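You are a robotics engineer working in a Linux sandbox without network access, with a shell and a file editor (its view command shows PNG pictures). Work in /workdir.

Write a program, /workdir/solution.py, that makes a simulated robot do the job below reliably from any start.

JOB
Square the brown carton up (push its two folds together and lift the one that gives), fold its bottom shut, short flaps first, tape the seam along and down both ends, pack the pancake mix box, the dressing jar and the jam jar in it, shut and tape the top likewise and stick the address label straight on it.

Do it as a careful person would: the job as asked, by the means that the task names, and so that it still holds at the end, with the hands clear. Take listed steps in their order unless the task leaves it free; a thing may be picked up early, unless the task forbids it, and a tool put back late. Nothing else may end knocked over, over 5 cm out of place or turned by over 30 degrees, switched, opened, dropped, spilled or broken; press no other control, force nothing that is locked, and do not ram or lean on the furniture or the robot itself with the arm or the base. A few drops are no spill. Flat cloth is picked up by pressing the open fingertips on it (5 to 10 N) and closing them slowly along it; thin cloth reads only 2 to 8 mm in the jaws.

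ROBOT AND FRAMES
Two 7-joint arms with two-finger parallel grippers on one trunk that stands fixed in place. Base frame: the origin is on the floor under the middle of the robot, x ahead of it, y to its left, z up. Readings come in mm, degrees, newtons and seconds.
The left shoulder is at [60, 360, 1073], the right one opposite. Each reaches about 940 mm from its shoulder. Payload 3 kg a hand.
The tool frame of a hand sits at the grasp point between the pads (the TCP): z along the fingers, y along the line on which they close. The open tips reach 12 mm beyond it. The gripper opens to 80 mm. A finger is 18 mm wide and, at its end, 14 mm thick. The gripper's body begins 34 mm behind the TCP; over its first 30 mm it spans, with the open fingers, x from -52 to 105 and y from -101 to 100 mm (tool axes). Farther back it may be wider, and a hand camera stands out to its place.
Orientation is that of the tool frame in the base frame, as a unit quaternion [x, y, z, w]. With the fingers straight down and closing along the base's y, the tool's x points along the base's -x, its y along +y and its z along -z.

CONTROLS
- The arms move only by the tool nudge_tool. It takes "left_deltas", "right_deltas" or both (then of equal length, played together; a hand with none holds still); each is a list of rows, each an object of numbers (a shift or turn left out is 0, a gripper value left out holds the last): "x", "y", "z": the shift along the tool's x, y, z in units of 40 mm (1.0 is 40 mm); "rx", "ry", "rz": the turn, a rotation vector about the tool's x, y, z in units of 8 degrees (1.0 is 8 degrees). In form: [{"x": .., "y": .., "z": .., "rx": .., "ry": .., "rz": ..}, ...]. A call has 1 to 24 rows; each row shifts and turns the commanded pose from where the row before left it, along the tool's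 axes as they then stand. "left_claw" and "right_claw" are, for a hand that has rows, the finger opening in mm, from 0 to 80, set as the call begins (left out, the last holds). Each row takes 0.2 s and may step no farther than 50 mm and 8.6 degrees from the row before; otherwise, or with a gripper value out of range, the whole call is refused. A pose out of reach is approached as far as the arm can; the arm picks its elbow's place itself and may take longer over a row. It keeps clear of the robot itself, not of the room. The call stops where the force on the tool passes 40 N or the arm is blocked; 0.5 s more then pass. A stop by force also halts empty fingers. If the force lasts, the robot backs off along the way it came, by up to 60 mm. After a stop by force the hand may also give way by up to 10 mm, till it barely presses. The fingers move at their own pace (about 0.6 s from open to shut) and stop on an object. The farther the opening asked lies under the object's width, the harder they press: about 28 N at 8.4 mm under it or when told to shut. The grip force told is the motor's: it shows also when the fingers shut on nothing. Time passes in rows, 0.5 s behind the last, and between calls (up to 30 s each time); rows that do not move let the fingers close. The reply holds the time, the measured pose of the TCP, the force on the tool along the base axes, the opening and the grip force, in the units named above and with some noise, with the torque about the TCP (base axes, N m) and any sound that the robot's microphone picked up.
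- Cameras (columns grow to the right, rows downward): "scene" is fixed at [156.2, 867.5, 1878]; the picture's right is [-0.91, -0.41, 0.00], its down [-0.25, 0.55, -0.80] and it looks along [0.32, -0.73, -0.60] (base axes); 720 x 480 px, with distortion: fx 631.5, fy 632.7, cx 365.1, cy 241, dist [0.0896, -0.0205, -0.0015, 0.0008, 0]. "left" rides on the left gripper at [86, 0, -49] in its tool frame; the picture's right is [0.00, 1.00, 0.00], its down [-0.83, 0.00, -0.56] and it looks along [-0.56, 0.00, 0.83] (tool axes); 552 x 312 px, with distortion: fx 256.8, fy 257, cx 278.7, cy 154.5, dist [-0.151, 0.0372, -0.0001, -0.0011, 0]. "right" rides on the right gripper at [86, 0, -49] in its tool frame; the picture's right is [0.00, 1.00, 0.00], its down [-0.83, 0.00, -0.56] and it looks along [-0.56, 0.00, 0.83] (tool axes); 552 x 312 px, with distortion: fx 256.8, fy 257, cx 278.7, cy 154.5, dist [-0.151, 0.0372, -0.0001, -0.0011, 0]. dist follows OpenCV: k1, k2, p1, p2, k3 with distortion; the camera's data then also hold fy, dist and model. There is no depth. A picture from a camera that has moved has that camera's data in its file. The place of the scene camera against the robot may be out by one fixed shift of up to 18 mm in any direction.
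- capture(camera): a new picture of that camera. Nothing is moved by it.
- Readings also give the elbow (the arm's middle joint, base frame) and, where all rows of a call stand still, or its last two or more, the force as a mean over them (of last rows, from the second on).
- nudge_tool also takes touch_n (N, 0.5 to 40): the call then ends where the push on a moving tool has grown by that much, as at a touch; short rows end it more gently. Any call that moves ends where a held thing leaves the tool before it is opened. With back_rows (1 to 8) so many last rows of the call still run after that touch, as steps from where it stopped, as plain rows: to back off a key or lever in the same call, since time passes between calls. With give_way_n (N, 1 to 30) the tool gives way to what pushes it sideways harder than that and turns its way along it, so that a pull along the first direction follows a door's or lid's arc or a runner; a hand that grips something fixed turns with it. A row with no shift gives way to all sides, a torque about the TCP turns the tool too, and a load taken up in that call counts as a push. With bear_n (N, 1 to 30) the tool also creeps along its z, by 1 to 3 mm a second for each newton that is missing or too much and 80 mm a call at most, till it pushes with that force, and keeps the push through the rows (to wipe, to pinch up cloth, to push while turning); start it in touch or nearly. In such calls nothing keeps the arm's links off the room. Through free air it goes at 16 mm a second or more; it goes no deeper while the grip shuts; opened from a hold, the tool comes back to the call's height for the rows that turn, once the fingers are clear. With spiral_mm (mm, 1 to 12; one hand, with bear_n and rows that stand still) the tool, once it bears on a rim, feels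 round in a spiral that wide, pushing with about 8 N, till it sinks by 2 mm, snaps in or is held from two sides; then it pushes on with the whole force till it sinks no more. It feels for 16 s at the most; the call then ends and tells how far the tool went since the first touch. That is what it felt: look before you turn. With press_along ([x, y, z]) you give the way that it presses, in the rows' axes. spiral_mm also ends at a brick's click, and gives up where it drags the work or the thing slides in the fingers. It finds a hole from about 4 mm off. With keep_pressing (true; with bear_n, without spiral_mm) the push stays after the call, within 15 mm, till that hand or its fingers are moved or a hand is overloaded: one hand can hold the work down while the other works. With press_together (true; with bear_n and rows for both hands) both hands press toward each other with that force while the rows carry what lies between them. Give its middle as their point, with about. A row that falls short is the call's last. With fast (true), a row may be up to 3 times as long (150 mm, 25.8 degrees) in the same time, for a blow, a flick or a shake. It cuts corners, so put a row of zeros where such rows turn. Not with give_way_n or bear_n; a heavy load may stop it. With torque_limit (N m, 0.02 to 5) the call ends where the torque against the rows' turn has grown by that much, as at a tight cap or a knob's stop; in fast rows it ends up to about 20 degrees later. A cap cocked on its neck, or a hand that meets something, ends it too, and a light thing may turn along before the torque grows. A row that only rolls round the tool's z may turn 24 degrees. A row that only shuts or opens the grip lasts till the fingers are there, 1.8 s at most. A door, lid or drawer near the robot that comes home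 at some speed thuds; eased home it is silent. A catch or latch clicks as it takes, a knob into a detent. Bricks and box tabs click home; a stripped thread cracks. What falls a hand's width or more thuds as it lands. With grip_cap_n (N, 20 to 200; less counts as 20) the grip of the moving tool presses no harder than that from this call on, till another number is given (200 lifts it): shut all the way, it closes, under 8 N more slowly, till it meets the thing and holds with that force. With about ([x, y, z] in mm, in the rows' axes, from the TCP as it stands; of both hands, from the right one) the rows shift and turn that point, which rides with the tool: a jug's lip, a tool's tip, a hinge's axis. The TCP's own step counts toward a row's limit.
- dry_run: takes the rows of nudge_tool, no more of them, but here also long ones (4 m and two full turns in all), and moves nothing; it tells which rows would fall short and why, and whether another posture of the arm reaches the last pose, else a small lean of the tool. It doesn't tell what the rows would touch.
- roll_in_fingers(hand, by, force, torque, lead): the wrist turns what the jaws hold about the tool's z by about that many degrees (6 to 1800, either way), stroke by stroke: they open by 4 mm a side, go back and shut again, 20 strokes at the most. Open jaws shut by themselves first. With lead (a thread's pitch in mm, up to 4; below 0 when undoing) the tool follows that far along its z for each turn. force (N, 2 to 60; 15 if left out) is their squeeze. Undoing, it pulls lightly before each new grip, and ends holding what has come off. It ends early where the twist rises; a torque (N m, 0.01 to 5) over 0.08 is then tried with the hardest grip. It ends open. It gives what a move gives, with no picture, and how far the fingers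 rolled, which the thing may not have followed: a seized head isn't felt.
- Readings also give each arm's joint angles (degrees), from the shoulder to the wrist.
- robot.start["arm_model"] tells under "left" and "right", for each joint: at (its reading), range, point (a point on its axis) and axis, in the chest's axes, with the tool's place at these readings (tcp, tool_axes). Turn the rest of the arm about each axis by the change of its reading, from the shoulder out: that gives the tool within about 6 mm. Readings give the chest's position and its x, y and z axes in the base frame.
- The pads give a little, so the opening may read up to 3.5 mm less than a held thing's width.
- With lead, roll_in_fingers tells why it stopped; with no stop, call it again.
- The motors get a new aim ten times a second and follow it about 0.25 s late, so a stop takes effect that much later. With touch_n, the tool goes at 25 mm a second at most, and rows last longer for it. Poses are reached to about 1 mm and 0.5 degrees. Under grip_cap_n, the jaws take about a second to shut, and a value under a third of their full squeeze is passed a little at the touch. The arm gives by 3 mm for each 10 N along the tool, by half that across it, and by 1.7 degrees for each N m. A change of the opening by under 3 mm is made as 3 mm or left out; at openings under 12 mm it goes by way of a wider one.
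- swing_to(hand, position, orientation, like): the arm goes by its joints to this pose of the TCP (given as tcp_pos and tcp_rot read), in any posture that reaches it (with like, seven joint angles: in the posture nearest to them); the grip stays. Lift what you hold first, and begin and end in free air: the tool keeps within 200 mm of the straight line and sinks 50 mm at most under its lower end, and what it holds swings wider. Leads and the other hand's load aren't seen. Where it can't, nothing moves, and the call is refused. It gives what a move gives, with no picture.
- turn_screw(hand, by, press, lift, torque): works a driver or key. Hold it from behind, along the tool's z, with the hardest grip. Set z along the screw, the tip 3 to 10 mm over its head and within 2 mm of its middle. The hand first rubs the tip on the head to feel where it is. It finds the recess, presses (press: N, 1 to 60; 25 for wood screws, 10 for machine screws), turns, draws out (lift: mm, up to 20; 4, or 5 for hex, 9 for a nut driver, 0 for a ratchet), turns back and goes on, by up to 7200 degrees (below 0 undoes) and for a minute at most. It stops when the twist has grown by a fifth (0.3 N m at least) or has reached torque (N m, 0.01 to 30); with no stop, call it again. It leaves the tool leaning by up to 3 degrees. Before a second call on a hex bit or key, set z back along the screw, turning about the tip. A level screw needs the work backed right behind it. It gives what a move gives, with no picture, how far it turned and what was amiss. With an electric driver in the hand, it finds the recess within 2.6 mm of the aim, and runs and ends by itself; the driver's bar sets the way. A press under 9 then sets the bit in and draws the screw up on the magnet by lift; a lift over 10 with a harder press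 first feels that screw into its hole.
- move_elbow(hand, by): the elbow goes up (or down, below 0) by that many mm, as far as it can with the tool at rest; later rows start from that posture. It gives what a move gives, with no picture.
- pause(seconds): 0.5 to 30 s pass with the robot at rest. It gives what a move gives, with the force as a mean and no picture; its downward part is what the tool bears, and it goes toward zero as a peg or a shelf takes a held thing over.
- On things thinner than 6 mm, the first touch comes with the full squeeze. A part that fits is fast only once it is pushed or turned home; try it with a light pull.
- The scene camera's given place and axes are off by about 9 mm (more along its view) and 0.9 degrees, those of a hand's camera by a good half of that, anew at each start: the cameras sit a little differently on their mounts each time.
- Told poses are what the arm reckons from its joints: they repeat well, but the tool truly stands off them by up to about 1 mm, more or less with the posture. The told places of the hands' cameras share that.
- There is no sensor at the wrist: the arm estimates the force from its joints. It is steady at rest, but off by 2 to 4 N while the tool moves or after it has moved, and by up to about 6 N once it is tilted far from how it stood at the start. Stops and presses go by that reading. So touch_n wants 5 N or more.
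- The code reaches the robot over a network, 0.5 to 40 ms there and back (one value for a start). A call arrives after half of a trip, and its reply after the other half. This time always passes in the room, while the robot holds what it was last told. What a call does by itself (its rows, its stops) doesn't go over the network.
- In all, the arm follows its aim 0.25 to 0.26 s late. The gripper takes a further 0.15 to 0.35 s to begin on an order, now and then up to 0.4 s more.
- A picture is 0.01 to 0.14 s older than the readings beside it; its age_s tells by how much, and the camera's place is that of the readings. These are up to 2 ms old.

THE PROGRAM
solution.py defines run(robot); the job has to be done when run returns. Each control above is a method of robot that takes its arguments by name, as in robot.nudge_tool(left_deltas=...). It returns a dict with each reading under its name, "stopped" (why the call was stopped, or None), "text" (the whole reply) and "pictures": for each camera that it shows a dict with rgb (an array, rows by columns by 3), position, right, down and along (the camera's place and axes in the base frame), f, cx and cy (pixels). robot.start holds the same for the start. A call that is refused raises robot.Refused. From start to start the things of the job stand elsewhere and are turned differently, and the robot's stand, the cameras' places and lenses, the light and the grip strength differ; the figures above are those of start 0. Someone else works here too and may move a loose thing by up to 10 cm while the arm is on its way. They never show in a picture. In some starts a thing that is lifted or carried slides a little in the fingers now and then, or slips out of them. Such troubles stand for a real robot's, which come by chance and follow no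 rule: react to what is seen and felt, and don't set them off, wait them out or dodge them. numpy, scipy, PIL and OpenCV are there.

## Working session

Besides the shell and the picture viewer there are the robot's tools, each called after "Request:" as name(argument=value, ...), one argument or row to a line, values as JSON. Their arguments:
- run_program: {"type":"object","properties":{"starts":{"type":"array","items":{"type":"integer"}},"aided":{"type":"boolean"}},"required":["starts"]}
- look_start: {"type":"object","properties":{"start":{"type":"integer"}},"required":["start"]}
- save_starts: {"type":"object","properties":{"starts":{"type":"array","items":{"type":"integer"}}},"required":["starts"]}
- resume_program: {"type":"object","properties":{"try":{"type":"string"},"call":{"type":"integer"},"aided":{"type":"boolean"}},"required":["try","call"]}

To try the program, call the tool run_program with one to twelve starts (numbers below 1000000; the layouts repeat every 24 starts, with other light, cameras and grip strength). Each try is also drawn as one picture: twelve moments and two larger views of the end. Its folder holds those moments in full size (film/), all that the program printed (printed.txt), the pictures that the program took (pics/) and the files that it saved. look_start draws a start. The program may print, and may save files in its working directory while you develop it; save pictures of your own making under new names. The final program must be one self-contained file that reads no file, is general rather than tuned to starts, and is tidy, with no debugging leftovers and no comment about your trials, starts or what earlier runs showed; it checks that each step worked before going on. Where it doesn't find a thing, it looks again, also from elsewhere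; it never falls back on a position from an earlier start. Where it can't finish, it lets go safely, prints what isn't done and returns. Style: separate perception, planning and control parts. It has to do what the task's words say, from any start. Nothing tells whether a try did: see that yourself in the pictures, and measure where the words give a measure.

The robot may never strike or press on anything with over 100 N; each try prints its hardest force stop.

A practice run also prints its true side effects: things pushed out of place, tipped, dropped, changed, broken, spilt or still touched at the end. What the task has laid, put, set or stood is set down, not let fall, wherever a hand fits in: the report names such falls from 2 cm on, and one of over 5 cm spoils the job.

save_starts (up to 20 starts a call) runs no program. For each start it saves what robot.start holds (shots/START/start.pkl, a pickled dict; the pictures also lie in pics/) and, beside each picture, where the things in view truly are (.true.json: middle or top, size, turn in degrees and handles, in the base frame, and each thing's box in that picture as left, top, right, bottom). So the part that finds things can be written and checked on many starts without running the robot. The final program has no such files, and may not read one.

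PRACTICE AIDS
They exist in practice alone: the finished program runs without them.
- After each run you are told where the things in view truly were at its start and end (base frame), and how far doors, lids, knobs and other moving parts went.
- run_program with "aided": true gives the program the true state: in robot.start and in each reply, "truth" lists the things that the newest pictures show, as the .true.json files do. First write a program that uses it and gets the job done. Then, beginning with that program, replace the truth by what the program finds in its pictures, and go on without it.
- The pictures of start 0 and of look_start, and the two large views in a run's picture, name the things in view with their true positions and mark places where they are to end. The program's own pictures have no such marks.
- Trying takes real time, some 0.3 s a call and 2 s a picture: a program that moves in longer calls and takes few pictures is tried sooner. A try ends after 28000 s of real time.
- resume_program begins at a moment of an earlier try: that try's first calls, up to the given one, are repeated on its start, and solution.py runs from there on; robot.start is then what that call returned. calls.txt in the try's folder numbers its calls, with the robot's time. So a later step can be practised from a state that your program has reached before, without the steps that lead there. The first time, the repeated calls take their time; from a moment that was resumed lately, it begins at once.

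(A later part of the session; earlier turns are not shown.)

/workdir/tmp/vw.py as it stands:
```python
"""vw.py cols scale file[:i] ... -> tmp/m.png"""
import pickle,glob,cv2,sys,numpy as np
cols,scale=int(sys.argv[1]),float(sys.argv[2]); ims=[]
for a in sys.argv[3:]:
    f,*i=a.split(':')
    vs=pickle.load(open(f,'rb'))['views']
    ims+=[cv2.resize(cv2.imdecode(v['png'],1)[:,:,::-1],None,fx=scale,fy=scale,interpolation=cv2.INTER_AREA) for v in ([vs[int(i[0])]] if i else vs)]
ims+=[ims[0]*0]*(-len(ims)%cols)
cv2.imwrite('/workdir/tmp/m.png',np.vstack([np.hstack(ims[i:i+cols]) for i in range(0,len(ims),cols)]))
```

```bash
cd /workdir; for s in 0 14 17 1 3 9; do echo "--- $s"; sed -n '/== 11/,$p' runs/082_start$s/log.txt | cut -c1-230 | head -14; done; ls runs/082_start0 runs/082_start1 | head -30; tail -5 runs/078_start2/log.txt | cut -c1-200
```

```text
--- 0
== 11 label 1464 call 637
   65 t1472   cart 134/142 [ 645.8 -211.4] 0.2 [90 90 90 90] 92.2 err[-0.3 -0.5 -0.2] true 90 90 90 90 skew 87.8  
   66 t1476 r   labe 42/42 [ 699.5 -598.6] -17 err(0.5 -0.6 0.2)  
   67 t1486 r MISS  [ 699.5 -598.6] -17 err(0.5 -0.6 0.2)  
   68 t1492 r   labe 42/42 [ 699.  -598.7] -17 err(-0.0 -0.7 0.2)  
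   69 t1500 r MISS  [ 699.  -598.7] -17 err(-0.0 -0.7 0.2)  
   70 t1518 over [-0.3 -0.2 -0.6] [-1.8 -0.5  0. ] 0.3 rips 0 snaps 1 (array([-1.2, -7.4, 52.8]), 55)
   71 t1535 state [ 14. -34.   6. 147.   4.  67.  18.] [-74. -38.  98. 140. 119.  13.  14.]
  TROUBLE the robot refused: the controller broke the call off; the robot may have moved [('label', 2427), ('press_label', 2417), ('reach', 1756), ('travel', 1790), ('moved', 2539), ('asked', 2543), ('asked', 2460), ('ask', 1647)]
--- 14
== 11 label 1444 call 637
   65 t1452   cart 113/121 [ 650.4 -204.3] -2.7 [90 90 90 90] 92.2 err[-0.1  1.7 -0.2] true 90 90 90 90 skew 88.1  
   66 t1457 r   labe 40/42 [ 713.8 -612.5] 0 err(0.8 2.5 0.1)  
   67 t1462 r MISS  [ 713.8 -612.5] 0 err(0.8 2.5 0.1)  
   68 t1466 r MISS  [ 713.8 -612.5] 0 err(0.8 2.5 0.1)  
   69 t1469 r   labe 42/42 [ 713.1 -612.9] 0 err(0.1 2.1 0.1)  
   70 t1475 r MISS  [ 713.1 -612.9] 0 err(0.1 2.1 0.1)  
   71 t1495 over [-0.6  0.  -1.1] [ 0.4 -1.6  0.2] 0.3 rips 0 snaps 1 (array([-0.7, -8.1, 57.3]), 55)
   72 t1512 state [-29. -46.  41. 145.  30.  75.  -7.] [-84. -26. 109. 132. 137.  -1. -10.]
  TROUBLE the robot refused: the controller broke the call off; the robot may have moved [('label', 2427), ('press_label', 2417), ('reach', 1756), ('travel', 1790), ('moved', 2539), ('asked', 2543), ('asked', 2460), ('ask', 1647)]
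--- 17
== 11 label 1558 call 672
   74 t1564   cart 127/142 [ 648.7 -205.9] -0.9 [90 90 90 90] 92.2 err[ 1.   1.1 -0.2] true 90 90 90 90 skew 87.6  
   75 t1568 r   labe 42/42 [ 714.2 -613.6] 0 err(1.2 1.4 0.0)  
   76 t1573 r MISS  [ 714.2 -613.6] 0 err(1.2 1.4 0.0)  
   77 t1579 r   labe 42/42 [ 714.4 -613.9] 0 err(1.4 1.1 -0.0)  
   78 t1584 r MISS  [ 714.4 -613.9] 0 err(1.4 1.1 -0.0)  
   79 t1604 over [-0.4 -0.9 -0.3] [-1.9 -0.5  0.4] 0.3 rips 0 snaps 1 (array([-0.2, -7.6, 61.2]), 55)
--- 1
== 11 label 1464 call 650
   68 t1472   cart 134/143 [ 651.4 -208.4] -1.5 [90 90 90 90] 92.2 err[-0.   1.1 -0.2] true 90 90 90 90 skew 87.9  
   69 t1478 r   labe 34/42 [ 684.4 -607.3] 14 err(2.4 1.7 -0.0)  
   70 t1483 r MISS  [ 684.4 -607.3] 14 err(2.4 1.7 -0.0)  
   71 t1488 r   labe 34/42 [ 684.3 -607.5] 14 err(2.3 1.5 -0.0)  
   72 t1493 r MISS  [ 684.3 -607.5] 14 err(2.3 1.5 -0.0)  
   73 t1515 over [1.  0.9 1.7] [-0.6  0.6  0.2] 0.3 rips 0 snaps 1 (array([-1.4, -6.9, 52.9]), 55)
   74 t1570   cart 116/142 [ 651.5 -208.7] -1.8 [90 90 90 90] 92.2 err[ 0.5  0.7 -0.2] true 90 90 90 90 skew 87.9  
   75 t1573  labe 34/42 (array([63.3,  6.6,  0.5]), -11.226368090816905, 0)
  NOTE label (array([63.7,  9. ,  0. ]), 78.73550151811433)
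   76 t1573 state [ 37. -36. -14. 147.  -9.  67.  29.] [ 55.  36. -53.  88.  24.  89. -15.]
  TROUBLE the label is askew [('label', 2432)]
   77 t1585   cart 116/142 [ 651.2 -208.3] -1.7 [90 90 90 90] 92.2 err[ 0.2  1.2 -0.2] true 90 90 90 90 skew 87.9  
   78 t1624   cart 111/141 [ 651.1 -208. ] -1.7 [90 90 90 90] 92.2 err[-0.3  1.4 -0.2] true 90 90 90 90 skew 87.9  
--- 3
== 11 label 1644 call 716
   77 t1650   cart 131/141 [ 643.9 -212. ] 0.4 [90 90 90 90] 92.2 err[-0.8 -0.6 -0.2] true 90 90 90 90 skew 87.7  
   78 t1654 r   labe 42/42 [ 740.5 -582.1] -7 err(-0.5 -1.1 0.2)  
   79 t1664 r MISS  [ 740.5 -582.1] -7 err(-0.5 -1.1 0.2)  
   80 t1669 r   labe 42/42 [ 740.5 -581.8] -7 err(-0.5 -0.8 0.2)  
   81 t1675 r MISS  [ 740.5 -581.8] -7 err(-0.5 -0.8 0.2)  
   82 t1695 over [ 1.2 -0.5  0. ] [-1.3  1.3 -0.4] 0.4 rips 0 snaps 1 (array([-2.2, -8.8, 58.8]), 56)
   83 t1751   cart 111/142 [ 643.2 -211.5] 0.0 [90 90 90 90] 92.2 err[-0.7 -0.2 -0.2] true 90 90 90 90 skew 87.7  
   84 t1753  labe 42/42 (array([  5.8, -38.5,   0.5]), -0.02846269001759083, 0)
  NOTE label (array([  5.1, -38.8,   0. ]), -0.08699978242755327)
DONE 1763
--- 9
== 11 label 1692 call 730
   79 t1698   cart 136/143 [ 650.2 -212.5] -2.5 [90 90 90 90] 92.2 err[-0.7 -1.2 -0.2] true 90 90 90 90 skew 88.3  
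   80 t1702 r   labe 41/42 [ 713.4 -615.9] 0 err(0.4 -0.9 -0.0)  
   81 t1707 r MISS  [ 713.4 -615.9] 0 err(0.4 -0.9 -0.0)  
   82 t1712 r   labe 42/42 [ 713.3 -616.3] 0 err(0.3 -1.3 -0.0)  
   83 t1717 r MISS  [ 713.3 -616.3] 0 err(0.3 -1.3 -0.0)  
   84 t1737 over [-0.5  1.1  0.3] [ 1.1 -1.7  0.4] 0.2 rips 0 snaps 1 (array([ 0.6, -7.4, 60. ]), 55)
   85 t1792   cart 103/121 labe 0/22 [ 648.1 -212.5] -2.7 [90 90 90 90] 92.2 err[-0.4 -1.2 -0.2] true 90 90 90 90 skew 88.3  
   86 t1795  labe 34/42 (array([  7.5, -34.2,   0.5]), -0.2998349350287697, 0)
  NOTE label (array([  7.5, -35.5,   0. ]), 0.05248457303689761)
DONE 1805
runs/082_start0:
log.txt
look001.pkl
look002.pkl
look003.pkl
look004.pkl
look005.pkl
look006.pkl
look007.pkl
look008.pkl
look009.pkl
look010.pkl
look011.pkl
look012.pkl
look013.pkl
look014.pkl
look015.pkl
look016.pkl
look017.pkl
look018.pkl
look019.pkl
look020.pkl
look021.pkl
look022.pkl
look023.pkl
look024.pkl
look025.pkl
look026.pkl
look027.pkl
look028.pkl
   80 t1472 r   labe 42/42 [ 713.2 -601.4] 8 err(0.2 0.6 -0.5)  
   81 t1478 r   labe 42/42 [ 712.5 -601.5] 8 err(-0.5 0.5 -0.6)  
   82 t1500 over [-0.6  0.5  0.5] [-1.2  0.  -0.1] 0.2 rips 19 snaps 3 (array([-3. , -7.7, 57.7]), 55)
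  TROUBLE the robot refused: the controller broke the call off; the robot may have moved [('label', 2359), ('press_label', 2349), ('reach', 1723), ('travel', 1748), ('asked', 2392), ('ask', 1613)]
  TROUBLE the carton is not to be seen [('label', 2355), ('inspect', 1853)]
```

```bash
cd /workdir; for s in 0 14 17; do echo "--- $s"; grep -E "TROUBLE|DONE|stopped|THUD|GLANCE|SHORT|NOTE" runs/082_start$s/log.txt | cut -c1-230; done; cat src/50_body.py
```

```text
--- 0
  NOTE down 48
  NOTE sunk 1.6760221063278204
  NOTE marks r(120,-49) r(120,-34) r(120,-15) r(118,2) r(67,12) r(67,12) rrr(-2,12) rrrr(-70,12) rr(-105,11) r(-118,-8) r(-118,-24) r(-117,-43)
  NOTE rips [4, 11, 3]
  NOTE cut (18, ['snap'])
  NOTE sunk -0.024230119191465338
  NOTE marks rsr(119,-51) sr(118,-46) r(118,-37) r(118,-17) r(116,2) r(65,9) rrrr(-5,7) rrrr(-75,7) rr(-109,6) r(-121,-12) r(-120,-22) r(-120,-42) sr(-120,-52)
  NOTE rips [6, 11, 4]
  NOTE cut (16, ['snap'])
  TROUBLE the robot refused: the controller broke the call off; the robot may have moved [('label', 2427), ('press_label', 2417), ('reach', 1756), ('travel', 1790), ('moved', 2539), ('asked', 2543), ('asked', 2460), ('ask', 1647)]
--- 14
  NOTE down 52
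  NOTE sunk 8.572445303147514
  NOTE marks r(119,-48) r(119,-33) r(119,-14) r(117,2) rr(65,11) rrrr(-3,11) rrrr(-71,12) r(-108,10) r(-118,1) r(-118,-22) r(-117,-42)
  NOTE rips [4, 11, 3]
  NOTE cut (18, ['snap'])
  NOTE sunk 8.471885893883698
  NOTE marks r(120,-53) sr(119,-47) r(119,-36) r(119,-12) r(117,3) rr(65,12) rrrr(-4,11) rrrr(-72,11) r(-108,11) r(-119,-1) r(-120,-24) r(-120,-42)
  NOTE rips [5, 11, 3]
  NOTE cut (20, ['snap'])
  TROUBLE the robot refused: the controller broke the call off; the robot may have moved [('label', 2427), ('press_label', 2417), ('reach', 1756), ('travel', 1790), ('moved', 2539), ('asked', 2543), ('asked', 2460), ('ask', 1647)]
--- 17
  NOTE down 48
  NOTE sunk 4.105119642287883
  NOTE marks r(119,-48) r(119,-35) r(119,-15) r(118,2) r(67,12) rrrr(-1,12) rrrr(-71,11) rr(-106,10) r(-117,-23) r(-117,-43)
  NOTE rips [4, 11, 2]
  NOTE cut (20, ['snap'])
  TROUBLE the jam jar is not in the fingers [('take', 1946)]
  NOTE sunk 4.01154337992453
  NOTE marks r(120,-49) r(119,-35) r(119,-16) r(117,2) rr(67,12) rrrr(-2,12) rrrr(-71,11) r(-105,11) r(-118,-6) r(-118,-22) r(-118,-41)
  NOTE rips [4, 11, 3]
  NOTE cut (16, ['snap'])
# =============================================================================================
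# Control: moving the arms
# =============================================================================================

class Body:
    """The robot's readings and its plain moves."""

    ROWS = 24           # in one call

    def __init__(self, robot):
        self.robot = robot
        self.reading = dict(robot.start)
        self.aim = {hand: self.pose(hand) for hand in HANDS}
        self.sounds = []

    def ask(self, control, **arguments):
        try:
            reply = getattr(self.robot, control)(**arguments)
        except self.robot.Refused as refusal:
            raise Trouble('the robot refused: %s' % refusal) from refusal
        self.reading.update(reply)
        self.sounds += [word for line in re.findall('^heard.*', reply['text'], re.MULTILINE) for word in re.findall('rip|snap', line)]
        return reply

    def pose(self, hand):
        *axis, w = self.reading[hand + '_tcp_rot']
        size = np.linalg.norm(axis) + 1e-12
        return Pose(self.reading[hand + '_tcp_pos'], from_rotvec(np.array(axis) / size * 2 * math.atan2(size, w)))

    def force(self, hand):
        return np.array(self.reading[hand + '_contact_force'], float)

    def joints(self, hand):
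        return np.array([self.reading[hand + '_joint angles']], float)

    def opening(self, hand):
        return self.reading[hand + '_width']

    @staticmethod
    def rows(start, path):
        rows = []
        for before, after in zip([start] + path, path):
            change = before.inverse() @ after
            values = np.concatenate([change.p / 40, np.degrees(to_rotvec(change.R)) / 8])
            rows.append(dict(zip(('x', 'y', 'z', 'rx', 'ry', 'rz'), values.tolist())))
        return rows

    def move(self, paths, step=45, swivel=8, claws=None, **options):
        """Takes the hands through equally long lists of poses.  Returns whether a touch ended the move."""
        hands = list(paths)
        filled = dict(zip(hands, subdivide([[self.aim[hand]] + list(paths[hand]) for hand in hands], step, swivel)))
        openings = {hand + '_claw': float(width) for hand, width in (claws or {}).items()}
        for first in range(0, len(filled[hands[0]]), self.ROWS):
            parts = {hand: filled[hand][first:first + self.ROWS] for hand in hands}
            deltas = {hand + '_deltas': self.rows(self.aim[hand], parts[hand]) for hand in hands}
            reply = self.ask('nudge_tool', **deltas, **openings, **options)
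            short = [hand for hand in hands if self.pose(hand).angle_to(parts[hand][-1]) > 8
                     or self.pose(hand).distance_to(parts[hand][-1]) > (12 if hand + ' hand out of reach' in reply['text'] else 22)]
            for hand in hands:
                self.aim[hand] = self.pose(hand) if reply['stopped'] or hand in short else parts[hand][-1]
            if reply['stopped'] and 'touch_n' in options:
                return True
            if reply['stopped'] or short:
                raise Trouble(reply['stopped'] or 'the %s hand fell short' % short[0])
        return False

    def go(self, hand, *path, claw=None, **options):
        return self.move({hand: path}, claws=None if claw is None else {hand: claw}, **options)

    def grip(self, hand, width):
        self.ask('nudge_tool', **{hand + '_deltas': [{}], hand + '_claw': float(width)})
        return self.opening(hand)

    def picture(self, hand):
        return self.ask('capture', camera=hand)['pictures'][hand]

    def rest(self, seconds=0.5):
        self.ask('pause', seconds=seconds)

    def swing(self, hand, pose, posture):
        """Takes an arm to a posture.  Returns whether the robot would."""
        spin = to_rotvec(pose.R)
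        angle = np.linalg.norm(spin) + 1e-12
        quaternion = (spin / angle * math.sin(angle / 2)).tolist() + [math.cos(angle / 2)]
        try:
            reply = self.ask('swing_to', hand=hand, position=pose.p.tolist(), orientation=quaternion, like=posture.tolist())
        except Trouble:
            return False
        self.aim[hand] = self.pose(hand)
        if reply['stopped']:
            raise Trouble(reply['stopped'])
        return True

    def falls_short(self, hand, path):
        """Whether the robot itself expects this hand to fall short somewhere on a path."""
        rows = self.rows(self.aim[hand], list(path)[:self.ROWS])
        try:
            return 'fall short' in self.robot.dry_run(**{hand + '_deltas': rows})['text']
        except self.robot.Refused:
            return False


class Mover:
    """Brings a hand through free air to where a path begins, in a posture that can follow the path."""

    def __init__(self, body, room):
        self.body, self.room = body, room
        chest = Pose(body.reading['chest position'], np.array(body.reading['chest axes'], float).T)
        self.arms = {hand: Arm(body.reading['arm_model'][hand], chest) for hand in HANDS}
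        self.loads = {hand: NO_LOAD for hand in HANDS}

    def other_arm(self, hand, spare=0):
        """The other arm's balls; the robot keeps a little farther off the thick links."""
        middles, radii = self.arms[OTHER[hand]].balls(self.body.joints(OTHER[hand]), self.carried(OTHER[hand]))
        return middles, radii + spare + 6 * (radii > 45)

    def reach(self, hand, path, handled=(), claw=None, step=45, beside=None, later=()):
        """Goes to path[0], if need be by way of the parking place.

        The rest of the path may touch the things in handled.  It has to pass the other arm, or the balls beside.
        The poses in later come after it, once the other arm has moved."""
        if claw is not None and abs(claw - self.body.opening(hand)) > 3:
            self.body.grip(hand, claw)
        solids, beside = self.room.solids(*handled), beside or self.other_arm(hand, 0 if len(path) > 1 else 20)

        def rate(q):
            rating = self.arms[hand].rate(q, path, solids, self.carried(hand), beside) - (0 if len(path) > 1 else 8)
            return np.minimum(rating, self.arms[hand].rate(q, [*path, *later], solids, self.carried(hand))) if later else rating
        if not self.travel(hand, path[0], rate, step) or len(path) > 1 and rate(self.body.joints(hand))[0] < -3:
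            feasible = rate(self.arms[hand].postures(path[0])).max(initial=0) > 0
            if not (feasible and self.park(hand, step) and self.travel(hand, path[0], rate, step)):
                raise Trouble('the %s hand finds no way there' % hand)

    def park(self, hand, step=45):
        """Takes a hand out of the way, with its arm in a plain posture."""
        def rate(q):
            return np.maximum(40 - np.abs(q[:, [2, 4]]).max(axis=1) / 2, 1)
        for _ in range(6):
            if self.travel(hand, PARKS[hand], rate, step):
                return True
            freer = self.routes(hand).escape()
            if not freer:
                break
            self.body.go(hand, freer, step=10)
        return False

    def carried(self, hand):
        return np.vstack([self.loads[hand], finger_balls(self.body.opening(hand))])

    def routes(self, hand):
        return Routes(self.arms[hand], self.body.joints(hand), self.body.aim[hand], self.room.solids(), self.carried(hand), self.other_arm(hand))

    def travel(self, hand, goal, rate, step):
        """Takes the best route to a pose.  Returns whether there was one."""
        body = self.body
        for before, posture, after in self.routes(hand).toward(goal, rate):
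            if posture is None and body.falls_short(hand, after):
                continue
            if posture is not None:
                body.go(hand, *before, step=step)
                if not body.swing(hand, after[0], posture):
                    continue
            body.go(hand, *after, step=step)
            return True
        return False

    def reach_both(self, paths, handled, claws):
        """Brings both hands to where their paths begin, in postures that leave room for each other."""
        paths = {hand: paths[hand][:1] + filled for hand, filled in zip(paths, subdivide(list(paths.values()), *STRIDE))}
        left, right = self.arms['left'], self.arms['right']
        postures = left.postures(paths['left'][0])
        ratings = left.rate(postures, paths['left'], self.room.solids(*handled))
        if ratings.max(initial=0) <= 0:
            raise Trouble('the left hand cannot reach there')
        likely = postures[[np.argmax(ratings - np.abs(postures - self.body.joints('left')).max(axis=1) / 20)]]
        self.reach('right', paths['right'], handled, claws['right'], beside=left.sweep(likely, paths['left']))
        self.reach('left', paths['left'], handled, claws['left'], beside=right.sweep(self.body.joints('right'), paths['right']))
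```

```bash
cd /workdir; ls runs/082_start1/film runs/082_start1/pics | tail -30; grep -n "" runs/082_start1/calls.txt | sed -n '/ 15[0-7][0-9]\./p' | cut -c1-150 | head -70; head -3 runs/082_start1/calls.txt
```

```text
807_right.json
807_right.png
810_right.json
810_right.png
814_right.json
814_right.png
818_right.json
818_right.png
822_right.json
822_right.png
834_right.json
834_right.png
870_right.json
870_right.png
873_right.json
873_right.png
881_right.json
881_right.png
911_right.json
911_right.png
914_right.json
914_right.png
921_right.json
921_right.png
950_right.json
950_right.png
953_right.json
953_right.png
958_scene.json
958_scene.png
764:764 1502.2 s nudge_tool
765:765 1504.3 s nudge_tool
766:766 1507.2 s nudge_tool
767:767 1507.9 s nudge_tool
768:768 1508.7 s nudge_tool
769:769 1513.0 s swing_to
770:770 1514.6 s nudge_tool
771:771 1514.6 s capture
772:772 1520.0 s nudge_tool
773:773 1523.7 s nudge_tool
774:774 1524.9 s nudge_tool
775:775 1526.5 s pause
776:776 1529.8 s nudge_tool
777:777 1530.8 s nudge_tool
778:778 1531.9 s nudge_tool
779:779 1531.9 s dry_run
780:780 1536.0 s nudge_tool
781:781 1537.5 s nudge_tool
782:782 1539.4 s nudge_tool
783:783 1540.8 s nudge_tool
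784:784 1541.7 s nudge_tool
785:785 1543.6 s nudge_tool
786:786 1545.0 s nudge_tool
787:787 1545.9 s nudge_tool
788:788 1547.8 s nudge_tool
789:789 1549.2 s nudge_tool
790:790 1550.1 s nudge_tool
791:791 1552.1 s nudge_tool
792:792 1553.4 s nudge_tool
793:793 1554.3 s nudge_tool
794:794 1556.3 s nudge_tool
795:795 1557.6 s nudge_tool
796:796 1558.5 s nudge_tool
797:797 1560.5 s nudge_tool
798:798 1561.8 s nudge_tool
799:799 1562.7 s nudge_tool
800:800 1564.7 s nudge_tool
801:801 1566.0 s nudge_tool
802:802 1566.9 s nudge_tool
803:803 1568.3 s nudge_tool
804:804 1568.3 s dry_run
805:805 1569.9 s nudge_tool
806:806 1569.9 s capture
807:807 1571.3 s dry_run
808:808 1572.9 s nudge_tool
809:809 1572.9 s capture
810:810 1574.2 s pause
811:811 1577.4 s nudge_tool
812:812 1578.6 s nudge_tool
1 0.1 s dry_run
2 2.2 s nudge_tool
3 2.3 s dry_run
```

```bash
cd /workdir; python3 tmp/vw.py 3 1.0 runs/082_start1/look073.pkl runs/082_start1/look074.pkl runs/082_start1/look075.pkl runs/082_start3/look082.pkl runs/082_start3/look084.pkl runs/082_start0/look070.pkl runs/082_start14/look071.pkl runs/082_start17/look079.pkl runs/082_start9/look084.pkl
```

```text
(no output)
```

View /workdir/tmp/m.png

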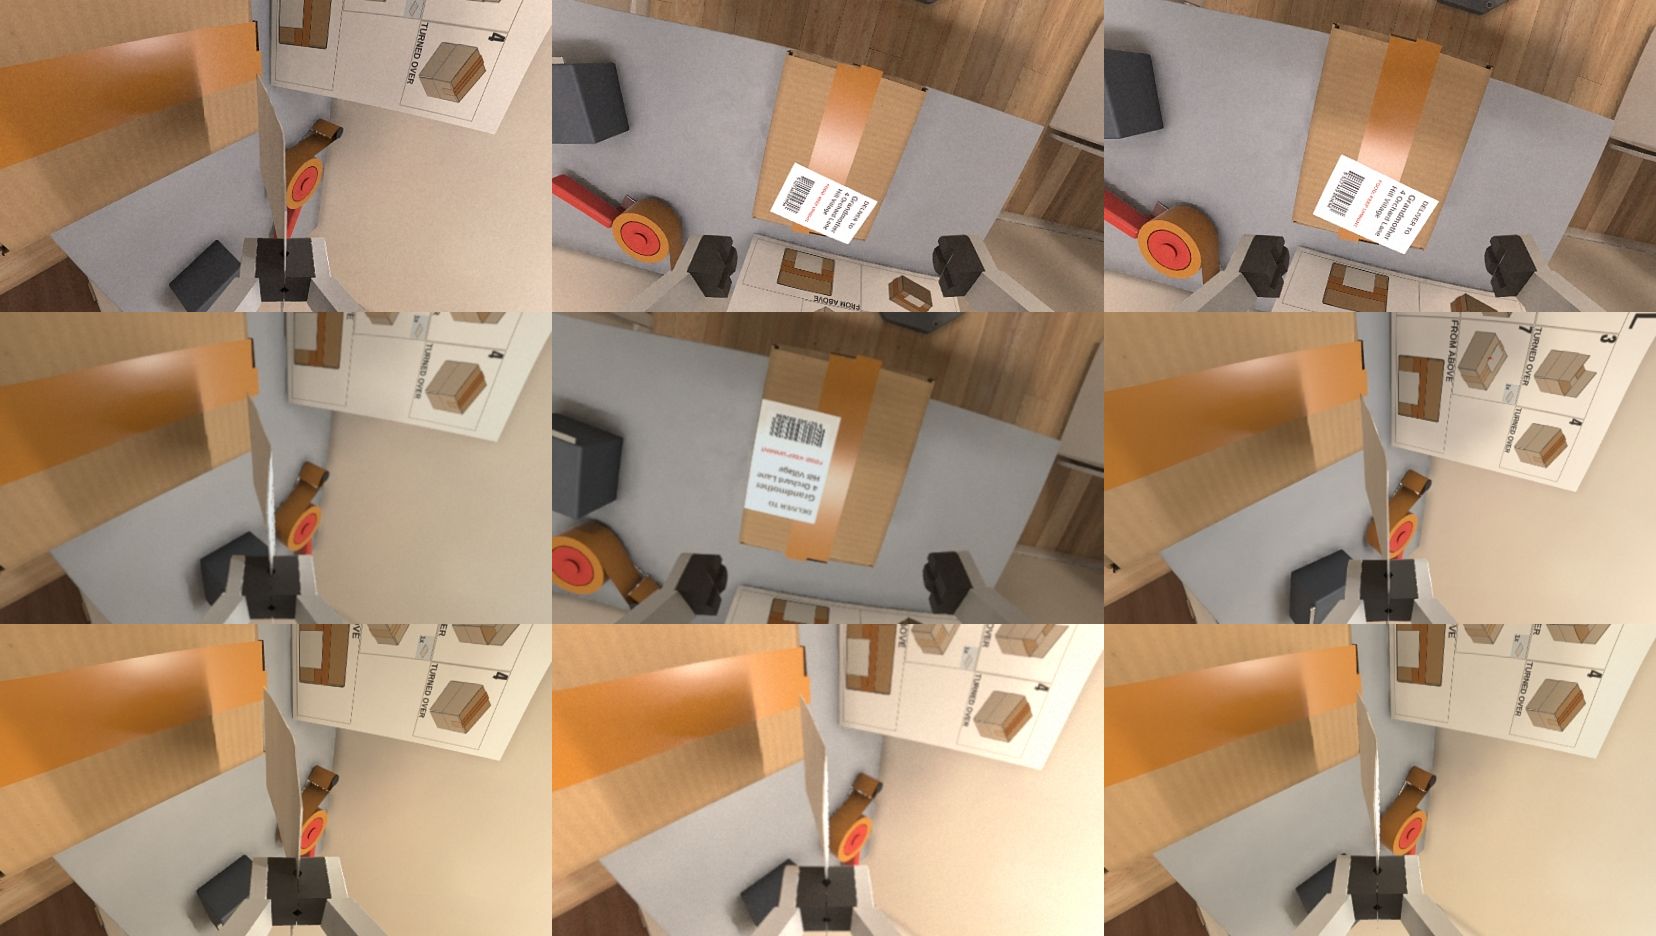

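```bash
cd /workdir; sed -n '/== 9/,$p' runs/082_start2/log.txt | cut -c1-210 | head -40; echo; sed -n '/== 3/,$p' runs/082_start8/log.txt | cut -c1-210 | head -50
```

```text
== 9 close 1169 call 505
   58 t1180 r   tape 86/86 [ 943.  -518.1] 90 err(-1.0 -0.1 -0.2)  
   59 t1195 r   tape 80/101 [ 944.1 -518.5] 90 err(0.1 -0.5 0.2)  
   60 t1223 r   tape 86/86 [ 799.3 -444.4] 89 err(-0.7 0.6 -0.7)  
   61 t1228   cart 228/302 [ 648.1 -217.6] -0.6 [-9  1 -9  1] 91.6 err[ 0.3  0.2 -0.2] true -8 -1 -9 0 skew 89.0  
   62 t1262   cart 239/295 [ 646.6 -218.6] 0.3 [-8 56 -9  1] 91.6 err[-1.1 -0.8 -0.2] true -8 55 -9 0 skew 89.0  
   63 t1296   cart 247/272 [ 647.2 -217.7] -0.2 [-8 57 -9 56] 91.6 err[-0.4  0.2 -0.2] true -8 55 -9 55 skew 89.0  
   64 t1366   cart 103/105 [ 647.  -211.9] -2.1 [90 90 90 90] 91.6 err[-1.5  0.3 -0.3] true 90 90 90 - skew 89.0  
   65 t1370 r   tape 86/86 [ 799.5 -444.5] 89 err(-0.5 0.5 -0.7)  
   66 t1378 r   tape 69/74 [ 799.2 -445.1] 90 err(-0.8 -0.1 -0.5)  
  NOTE sunk -8.834859927770253
   67 t1424 far [-1.5 -2.  13.5] [ 6.3 -0.4 -3.6] 22.0 rips 0 snaps 0 (array([-40.9,  17.6,   6.6]), 99)
   68 t1451 top [-2.   2.1 15.7] [ 0.6 -0.4 -0.1] 22.2 rips 0 snaps 0 (array([-43.1,  18.1,   1.2]), 91)
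  NOTE marks
  NOTE rips [0, 0, 0]
   69 t1489 near [ 0.8  0.5 15.4] [-4.4  1.8 -1.3] 22.0 rips 0 snaps 0 (array([-43. ,  16.9,   2. ]), 89)
  NOTE cut (24, [])
   70 t1511 state [  0.  69.  51.  80.  -7.  26. -69.] [-48.  -6.  11. 146.  62. 113.   0.]
  TROUBLE the tape is not cut [('closed', 2552), ('close', 2218), ('tape', 2368), ('cut_tape', 2350)]
   71 t1542 r   tape 85/86 [ 797.6 -443. ] 89 err(-0.4 -0.0 -0.8)  
   72 t1548   cart 100/144 [ 647.4 -205.6] -2.6 [90 90 90 90] 91.6 err[-1.2  0.4 -0.2] true 34 87 36 87 skew 88.9  
    stopped stopped in row 6 (left hand): the force on the tool passed its limit at 52 N (the readings call 702 ('l', array([ 566.5, -205.2,  901.2]), array([1.3, 1.1, 1.5]), 25.3, array([ 96.,  59., -54.,  94.
   73 t1563 state [ 96.  59. -54.  94.  32.  25.  38.] [-26. -27.   3. 142.   1.  66. -23.]
  TROUBLE stopped in row 6 (left hand): the force on the tool passed its limit at 52 N (the readings are from after the stop); the commanded pose is now the measured one [('closed', 2552), ('close', 2212), ('ho
   74 t1576 r   tape 85/86 [ 797.7 -442.5] 89 err(-0.3 0.5 -0.7)  
   75 t1582   cart 99/143 [ 648.  -206.5] -2.5 [90 90 90 90] 91.6 err[-0.5  0.5 -0.2] true 34 87 36 87 skew 88.9  
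    stopped stopped in row 6 (left hand): the force on the tool passed its limit at 46 N (the readings call 716 ('l', array([ 566.9, -203.9,  900.7]), array([1.4, 2.6, 1.5]), 24.6, array([ 96.,  59., -54.,  94.
   76 t1595 state [ 96.  59. -54.  94.  32.  26.  39.] [-22. -27.  -0. 142.  -1.  66. -22.]
  TROUBLE stopped in row 6 (left hand): the force on the tool passed its limit at 46 N (the readings are from after the stop); the commanded pose is now the measured one [('closed', 2552), ('close', 2212), ('ho
FAIL stopped in row 6 (left hand): the force on the tool passed its limit at 46 N (the readings are from after the stop); the commanded pose is now the measured one
 t1606 L [ 400.4  229.7 1100.6] F[-1.3 -2.1  1.5] w30.1 R [ 430.  -514.2 1102.7] F[ 1.  -1.  -4.6] w80.1

== 3 close 198 call 80
    8 t213 r   tape 86/86 [ 917.  -607.5] 90 err(0.0 -1.5 -0.3)  
    9 t227 r   tape 84/103 [ 918.2 -608.6] 90 err(1.2 -2.6 0.1)  
   10 t255 r   tape 84/86 [ 796.7 -463.7] 87 err(0.7 -0.7 -0.7)  
   11 t262   cart 259/362 [ 643.6 -216.9] 0.2 [ 1 -1 -1 -1] 87.0 err[ 2.1 -1.4 -0.4] true 0 -0 -0 0 skew 86.3  
   12 t298   cart 263/355 [ 642.6 -213.8] -0.4 [-1 57  0 -1] 87.9 err[ 1.4  0.7 -0.4] true 0 55 -2 0 skew 87.6  
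   13 t333   cart 262/315 [ 643.9 -214.1] -0.3 [-1 56 -1 55] 87.1 err[ 0.4  0.1 -0.4] true -0 55 -1 55 skew 87.2  
   14 t406   cart 100/100 [ 641.9 -204.5] -0.3 [90 90 90 90] 87.8 err[-0.9 -0.7  0. ] true 90 90 90 90 skew 87.8 BY 10 
   15 t410 r   tape 86/86 [ 797.  -463.8] 87   
   16 t417 r   tape 72/78 [ 796.7 -464.6] 87 err(0.7 -1.6 -0.5)  
  NOTE sunk -0.19038293258612793
   17 t466 far [ 2.5 -0.1 18.6] [ 2.5  0.1 -1.2] 21.8 rips 3 snaps 0 (array([-41.2,  17.1,   6.4]), 93)
   18 t493 top [-2.5 -0.6 21.4] [-0.9  1.8 -2.2] 22.1 rips 6 snaps 1 (array([-42.8,  17.3,   5.1]), 90)
  NOTE marks r(118,-33) r(118,-8) r(113,9) r(64,12) sr(-73,12) r(-107,12)
  NOTE rips [3, 3, 0]
   19 t532 near [ 2.7 -1.8 19.7] [-9.7  1.5 -4.3] 21.8 rips 6 snaps 1 (array([-42.3,  17.5,   5. ]), 89)
    heard t546 ['heard: snap']
  NOTE cut (18, ['snap'])
   20 t570 state [ 17. -34.   3. 147.   2.  68.  19.] [-41.  68.  53.  64. -52.  71. -78.]
  TROUBLE the tape has not stuck all along the seam and down both ends [('closed', 2552), ('close', 2218), ('tape', 2374)]
   21 t585 r   tape 86/86 [ 796.3 -463.2] 87 err(0.3 -1.2 0.1)  
   22 t591   cart 110/142 [ 644.2 -207.2] 1.3 [90 90 90 90] 87.8 err[ 0.3 -0.9 -0.4] true 90 90 90 90 skew 87.7  
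   23 t608 r   tape 85/86 [ 796.5 -463.9] 87   
   24 t616 r   tape 70/76 [ 796.7 -464.7] 87 err(0.7 -2.7 0.3)  
  NOTE sunk 1.7231207170489045
   25 t665 far [ 0.6  2.4 16.8] [ 2.2  0.4 -4. ] 22.1 rips 4 snaps 0 (array([-43.2,  17.7,   2.3]), 91)
   26 t692 top [-1.8  0.9 20.4] [-0.1  1.8 -0.3] 22.6 rips 15 snaps 0 (array([-44.2,  18.7,   1.1]), 90)
  NOTE marks r(116,-48) r(116,-34) r(116,-10) r(114,4) rrrrr(-3,8) rrrr(-72,9) rr(-106,9) r(-115,-31)
  NOTE rips [4, 11, 1]
   27 t732 near [ 4.6 -0.3 19.5] [-13.4   1.6  -4.5] 21.8 rips 16 snaps 0 (array([-41.1,  17.6,   0.5]), 90)
    heard t747 ['heard: snap']
  NOTE cut (20, ['snap'])
   28 t776 state [ 14. -34.   6. 147.   4.  67.  18.] [-37.  64.  44.  64. -43.  68. -81.]
  TROUBLE the tape has not stuck all along the seam and down both ends [('closed', 2552), ('close', 2218), ('tape', 2374)]
   29 t788 r   tape 86/86 [ 796.8 -465.9] 87 err(0.8 -0.9 -0.3)  
   30 t795   cart 130/141 [ 646.6 -204.5] 3.4 [90 90 90 90] 87.8 err[-0.3 -0.9 -0.4] true 90 90 90 90 skew 87.8  
   31 t811 r   tape 86/86 [ 796.8 -466. ] 87   
   32 t820 r   tape 59/75 [ 796.4 -467. ] 86 err(0.4 -2.0 -0.6)  
  NOTE sunk 2.9069854884665007
   33 t869 far [-1.2  2.  20.6] [ 1.3  2.5 -2.3] 22.6 rips 4 snaps 0 (array([-43.3,  19.5,   1.5]), 90)
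   34 t896 top [-3.2  2.3 25.8] [-1.4  1.3 -1.9] 22.8 rips 14 snaps 0 (array([-43. ,  19.7,   1.3]), 90)
  NOTE marks r(112,-45) r(113,-35) r(112,-11) r(111,3) rrrr(-5,5) rrrr(-73,6) rr(-107,7) r(-115,-39)
  NOTE rips [4, 10, 1]
   35 t935 near [ 4.4  0.7 23.8] [-12.6   0.1  -4.1] 21.8 rips 15 snaps 0 (array([-41.7,  17.7,   1.5]), 90)
    heard t951 ['heard: snap']
  NOTE cut (22, ['snap'])
   36 t979 state [ 14. -35.   6. 147.   4.  67.  18.] [-40.  66.  50.  64. -48.  70. -79.]
  TROUBLE the tape has not stuck all along the seam and down both ends [('closed', 2552), ('close', 2218), ('tape', 2374)]
FAIL the tape has not stuck all along the seam and down both ends
 t990 L [ 399.8  230.  1099.8] F[ 1.5  1.  -0.4] w40.0 R [ 429.9 -520.1 1100.7] F[ 0.4  1.4 -3.4] w49.9
```

```bash
cd /workdir; cat src/30_arms.py | sed -n 60,234p; cat src/15_things.py
```

```text
    def postures(self, pose, count=90):
        """Different postures that reach a pose."""
        q = np.random.RandomState(0).uniform(self.limits[:, 0] * 0.85, self.limits[:, 1] * 0.85, (count, 7))
        q[:, 1], q[:, 3] = np.abs(q[:, 1]) * 0.8, 100
        for _ in range(32):
            q, off = self.nearer(q, pose)
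            q = np.clip(q, self.limits[:, 0] + 4, self.limits[:, 1] - 4)
        kept = []
        for posture in q[off < 1]:
            if all(np.abs(posture - other).max() > 8 for other in kept):
                kept.append(posture)
        return np.array(kept).reshape(-1, 7)

    def follow(self, q, path, first=0):
        """The postures along a path (steps, postures, joints) and each one's least margin to the limits, from a first step on."""
        trail, lost = [q], np.zeros(len(q), bool)
        for pose in subdivide([path], *STRIDE)[0]:
            for _ in range(3):
                q, off = self.nearer(q, pose)
            lost |= (off > 3) | (np.abs(q - trail[-1]).max(axis=1) > 35)
            trail.append(q)
            if lost.all():
                break
        trail = np.array(trail)
        return trail, np.where(lost, -99, self.margin(trail[first:]).min(axis=0))

    def margin(self, q):
        return np.minimum(q - self.limits[:, 0], self.limits[:, 1] - q).min(axis=-1)

    def balls(self, q, extra=NO_LOAD):
        """The middles and radii of balls that cover forearm, wrist, hand and what rides on the tool."""
        p, R, points, directions = self.chain(q)
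        riding = np.vstack([HAND_BALLS, extra])
        elbow, wrist, across = points[:, 3], points[:, 5], directions[:, 5]
        links = [(wrist, 58), (wrist + 70 * across, 52), (wrist + (elbow - wrist) * 0.25 + 60 * across, 48),
                 ((elbow + wrist) / 2, 62), (wrist + (elbow - wrist) * 0.75, 66), (elbow, 80)]
        middles = np.concatenate([np.stack([middle for middle, _ in links], 1),
                                  p[:, None] + riding[:, :3] @ R.transpose(0, 2, 1)], 1)
        return middles, np.concatenate([[radius for _, radius in links], riding[:, 3]])

    def sweep(self, q, path):
        """The arm's balls at each pose of a path that it follows from one posture."""
        trail = self.follow(q, path)[0][:, 0]
        return self.balls(trail[np.minimum(np.arange(len(path)), len(trail) - 1)])

    def room(self, trail, solids, extra=NO_LOAD, other=None):
        """For each posture's trail, the least distance to the solids and to the other arm's balls (still or in step)."""
        middles, radii = self.balls(trail.reshape(-1, 7), extra)
        own = len(radii) - len(extra)
        least = np.minimum(clearance(middles, [solid for solid in solids if not solid.support], radii),
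                           clearance(middles[:, :own], [solid for solid in solids if solid.support], radii[:own]))
        least, middles = least.reshape(trail.shape[:2]), middles.reshape(*trail.shape[:2], -1, 3)
        for k, radius in enumerate(other[1] if other else ()):
            apart = np.linalg.norm(middles - other[0][:, None, None, k], axis=-1) - radii - radius
            least = np.minimum(least, apart.min(axis=-1))
        return least.min(axis=0)

    def rate(self, q, path, solids, extra=NO_LOAD, other=None):
        """How well each posture follows a path; at 0 it meets a limit or an obstacle."""
        if not len(q):
            return np.zeros(0)
        trail, margin = self.follow(q, path)
        score = np.minimum(margin, ENOUGH_MARGIN)
        able = margin > 0
        if able.any():
            room = self.room(trail[:, able], solids, extra, other)
            score[able] = np.minimum(score[able], 3 + room) + np.minimum(room, ENOUGH_ROOM) / 10 + score[able] / 10
        return score

    def best_rating(self, path, solids=(), extra=NO_LOAD):
        return self.rate(self.postures(path[0]), path, solids, extra).max(initial=-99)


def tilt_and_twist(R):
    """An orientation as a tilt from straight down (rotation vector) and a twist about the fingers."""
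    axis = np.cross(-Z, R[:, 2])
    size = np.linalg.norm(axis)
    tilt = axis / size * math.atan2(size, -R[2, 2]) if size > 1e-9 else np.zeros(3)
    return tilt, bearing((DOWN.T @ from_rotvec(-tilt) @ R)[:, 0])


def crossings(start, end):
    """Ways from one pose to another that keep the fingers as low as they can, twisting either way round."""
    (tilt0, twist0), (tilt1, twist1) = tilt_and_twist(start.R), tilt_and_twist(end.R)
    short = wrap(twist1 - twist0)
    for twist in (short, short - math.copysign(360, short)):
        if abs(twist) < 320:
            count = max(3, math.ceil(abs(twist) / 30))
            yield [Pose(start.p + (end.p - start.p) * share,
                        from_rotvec(tilt0 + (tilt1 - tilt0) * share) @ DOWN @ turn(Z, twist0 + twist * share))
                   for share in np.linspace(0, 1, count + 1)]


class Routes:
    """Finds ways through free air for one arm, from where it stands."""

    HEIGHTS = (0, 960, 1040, 1120, 1200)
    GOOD = 18

    def __init__(self, arm, q, start, solids, extra, other):
        self.arm, self.q, self.start = arm, q, start
        self.solids, self.extra, self.other = solids, extra, other

    def toward(self, goal, rate):
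        """Yields (poses before a swing, the swing's posture or None, poses after), the best first.

        rate tells how good the postures are in which the arm may arrive."""
        found, tried = [], set()
        for height in self.HEIGHTS:
            lifted, hover = (pose.at_height(max(height, pose.p[2])) for pose in (self.start, goal))
            if (lifted.p[2], hover.p[2]) in tried:
                continue
            tried.add((lifted.p[2], hover.p[2]))
            for crossing in self.direct(lifted, hover):
                way = crossing + [goal]
                rating, q = self.travel(self.q, [self.start] + way)
                if rating[0] > 0:
                    rating = min(rating[0], rate(q)[0])
                    if rating >= self.GOOD:
                        yield [], None, way
                    else:
                        found.append((rating, ([], None, way)))
            if 1000 < height < 1200:
                found += self.swings(lifted, hover, goal, rate)
        found.sort(key=lambda entry: -entry[0])
        yield from (route for rating, route in found[:8] if rating > 0)

    def direct(self, lifted, hover):
        """Straight crossings, then ones that bend toward the robot, to the arm's own side or away from the robot."""
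        outward = unit(level((lifted.p + hover.p) / 2 - self.arm.shoulder))
        aside = np.cross(Z, outward) * np.sign(self.arm.shoulder[1])
        for bend in (0 * Z, -110 * outward, 160 * aside, 70 * outward, 160 * aside - 110 * outward):
            for crossing in crossings(lifted, hover):
                shares = np.linspace(0, 1, len(crossing))
                yield [pose.moved(bend * sin(180 * share)) for pose, share in zip(crossing, shares)]

    def travel(self, q, way):
        """Rates a way through free air.  Where it starts or ends near something, it may stay that near."""
        trail, margin = self.arm.follow(q, way, 1)
        if (margin <= 0).all():
            return margin, trail[-1]
        return np.minimum(np.minimum(margin + 8, 30), self.clearness(trail)), trail[-1]

    def clearness(self, trail):
        room, *ends = (self.arm.room(part, self.solids, self.extra, self.other) for part in (trail, trail[:1], trail[-1:]))
        return np.where(room >= np.maximum(np.minimum(*ends), -8) - 1, 30, room - 6)

    def escape(self):
        """The end of a short straight move that frees an arm from a tight spot; or None."""
        def room(trail):
            return self.arm.room(trail, self.solids, self.extra, self.other)[0]

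        def freedom(trail):
            return min(room(trail[-1:]), 3 * self.arm.margin(trail[-1])[0], 60)
        now, goals = self.q[None], []
        for way in itertools.product((-1, 0, 1), (-1, 0, 1), (0, 1)):
            goal = self.start.moved(25 * vec(*way))
            trail, margin = self.arm.follow(self.q, between(self.start, goal, 4), 4)
            if margin[0] > 0 and room(trail) > min(room(now), 8) - 1 and freedom(trail) > freedom(now) + 4:
                goals.append((freedom(trail), goal))
        return max(goals, key=lambda entry: entry[0])[1] if goals else None

    def swings(self, lifted, hover, goal, rate):
        rating, q = self.travel(self.q, [self.start, lifted])
        postures = self.arm.postures(hover)
        if rating[0] <= 0 or not len(postures):
            return []
        ratings, arrived = self.travel(postures, [hover, goal])
        ratings = np.minimum(ratings, rate(arrived))
        trail = q + (postures - q) * np.linspace(0, 1, 25)[:, None, None]
        ratings = np.minimum(ratings, self.clearness(trail) - 8) - np.abs(postures - q).max(axis=1) / 60
        return [(rating, ([lifted], posture, [hover, goal])) for rating, posture in zip(ratings, postures)]


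# ---------------------------------------------------------------------------------------------
# The shapes of the things
# ---------------------------------------------------------------------------------------------

CARD, LENGTH, WIDTH, FLAP = 3.5, 210, 150, 75.5
LONG_HINGE, SHORT_HINGE = 50.5, 47.0            # from the middle of the walls
RIGHT, FAR, LEFT, NEAR = range(4)               # the walls; left and right are the long ones
ON_FLAPS, ON_BOTTOM = LONG_HINGE + FLAP, LONG_HINGE + CARD / 2      # height of the middle over the table
SHUT, SPRUNG = (90, 90, 90, 90), (45, 88, 52, 88)      # the flaps' angles when shut, and when let go without tape


class Carton:
    """The carton: x along its long walls, y across them, z toward the flaps that are worked on."""

    def __init__(self, pose, upper=(0, 0, 0, 0), lower=(0, 0, 0, 0), skew=90, taped=False):
        self.pose, self.upper, self.lower, self.skew, self.taped = pose, tuple(upper), tuple(lower), skew, taped

    def changed(self, **values):
        return Carton(**{**vars(self), **values})

    def with_flap(self, wall, angle):
        return self.changed(upper=[angle if k == wall else old for k, old in enumerate(self.upper)])

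    @staticmethod
    def lying(floor, skew):
        """The carton on the long wall whose middle is floor, with its z toward -x of floor."""
        return Carton(floor @ Pose((0, -cos(skew) * WIDTH / 2, sin(skew) * WIDTH / 2 + CARD), np.column_stack([-Y, Z, -X])), skew=skew)

    def sheared(self, skew):
        return Carton.lying(self.floor(), skew) if self.lies() else self.changed(skew=skew)

    def stands(self):
        return self.pose.z[2] > 0.5

    def lies(self):
        return self.pose.y[2] > 0.5

    def floor(self):
        """The frame on the table under a lying carton."""
        return self.pose @ Carton.lying(Pose((0, 0, 0)), self.skew).pose.inverse()

    def lid(self):
        """The frame in the middle of the upper face of the shut carton."""
        return self.pose @ Pose((0, 0, ON_BOTTOM))

    def wall(self, k):
        """The middle of a wall: y outward, z along the tube."""
        ring = [X * x * LENGTH / 2 + heading(self.skew) * y * WIDTH / 2 for x, y in ((-1, -1), (1, -1), (1, 1), (-1, 1))]
        along = unit(ring[(k + 1) % 4] - ring[k])
        outward = np.cross(along, Z)
        middle = (ring[k] + ring[(k + 1) % 4]) / 2 + outward * CARD / 2
        return self.pose @ Pose(middle, np.column_stack([-along, outward, Z]))

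    def flap(self, k, angle=None, end=1):
        """The middle of a flap's hinge: y along its outer face's normal, z toward its free edge."""
        angle = (self.upper if end > 0 else self.lower)[k] if angle is None else angle
        hinge = SHORT_HINGE if k % 2 else LONG_HINGE
        return self.wall(k) @ Pose((0, 0, end * hinge), turn(Y, 90 - 90 * end) @ turn(X, angle))

    def holds(self, place):
        return self.lower == SHUT and (np.abs(self.pose.inner(place.p)[:2]) < (LENGTH / 2, WIDTH / 2)).all()

    def solids(self):
        plates = []
        for k in range(4):
            half, hinge = (WIDTH / 2, SHORT_HINGE) if k % 2 else (LENGTH / 2, LONG_HINGE)
            plates.append(block((-half, half), (-CARD / 2, CARD / 2), (-hinge, hinge)).placed(self.wall(k)))
            plates += [block((2 - half, half - 2), (-CARD / 2, CARD / 2), (0, FLAP)).placed(self.flap(k, end=end))
                       for end in (1, -1)]
        return plates


# The other things have their frame on the table under their middle.
PANCAKE, DRESSING, JAM, GUN, FEEDER, LABEL, LEAFLET, TABLE, CARTON = (
    'pancake mix box', 'dressing jar', 'jam jar', 'tape gun', 'label feeder', 'label', 'leaflet', 'table', 'carton')
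GOODS = (PANCAKE, DRESSING, JAM)
PANCAKE_SIZE, JAR_RADIUS, JAR_HEIGHT = (105, 54, 42), 25, 65
GUN_HUB, GUN_ROLLER, GUN_GRIP = vec(37.5, 12.5, 53), vec(141.5, -49, 27), vec(-42, -17, 29)
ROLLER_RADIUS, HANDLE_WIDTH, KNOB_WIDTH, TAPE_WIDTH = 12.5, 22, 27.5, 48
FEEDER_HEIGHT, LABEL_LENGTH, LABEL_WIDTH = 75, 114, 76
LABEL_END = vec(-83, 0, FEEDER_HEIGHT)          # the middle of the label's free end, in the feeder's frame
TABLE_DEPTH, TABLE_WIDTH = 499, 935             # x of the table points from its near edge to the wall
BEFORE_ROBOT = Pose((780, -260, 740))           # where the table is looked for, at the height of its top
JAR_SHAPE = [Solid(Pose((0, 0, JAR_HEIGHT / 2), turn(Z, angle)), (2 * JAR_RADIUS, 26, JAR_HEIGHT)) for angle in (0, 60, 120)]
SHAPES = {
    PANCAKE: [Solid(Pose((0, 0, PANCAKE_SIZE[2] / 2)), PANCAKE_SIZE)],
    DRESSING: JAR_SHAPE,
    JAM: JAR_SHAPE,
    GUN: [Solid(Pose(GUN_HUB * (1, 1, 0) + 28 * Z, turn(Z, angle)), (106, 54, 56)) for angle in (0, 60, 120)]
    + [block((-153, -20), (-29, -5), (12, 46)), block((70, 154), (-62, -18), (0, 54))],
    FEEDER: [block((-59, 59), (-60, 60), (0, FEEDER_HEIGHT)), block((-84, 0), (-38, 38), (FEEDER_HEIGHT - 3, FEEDER_HEIGHT + 3))],
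    LEAFLET: [Solid(Pose((-14, 0, 145), turn(Y, 19.5)), (14, 420, 310)), block((-68, 68), (-210, 210), (0, 25))],
    TABLE: [block((-TABLE_DEPTH / 2, TABLE_DEPTH / 2), (-TABLE_WIDTH / 2, TABLE_WIDTH / 2), (-60, 0), support=True),
            block((TABLE_DEPTH / 2, 900), (-2000, 2000), (-740, 1500))],
}


class Room:
    """What is known to stand where."""

    def __init__(self):
        self.places = {}
        self.carton = None

    def solids(self, *but):
        found = [solid.placed(pose) for name, pose in self.places.items() if name not in but for solid in SHAPES[name]]
        return found + (self.carton.solids() if self.carton and CARTON not in but else [])
```

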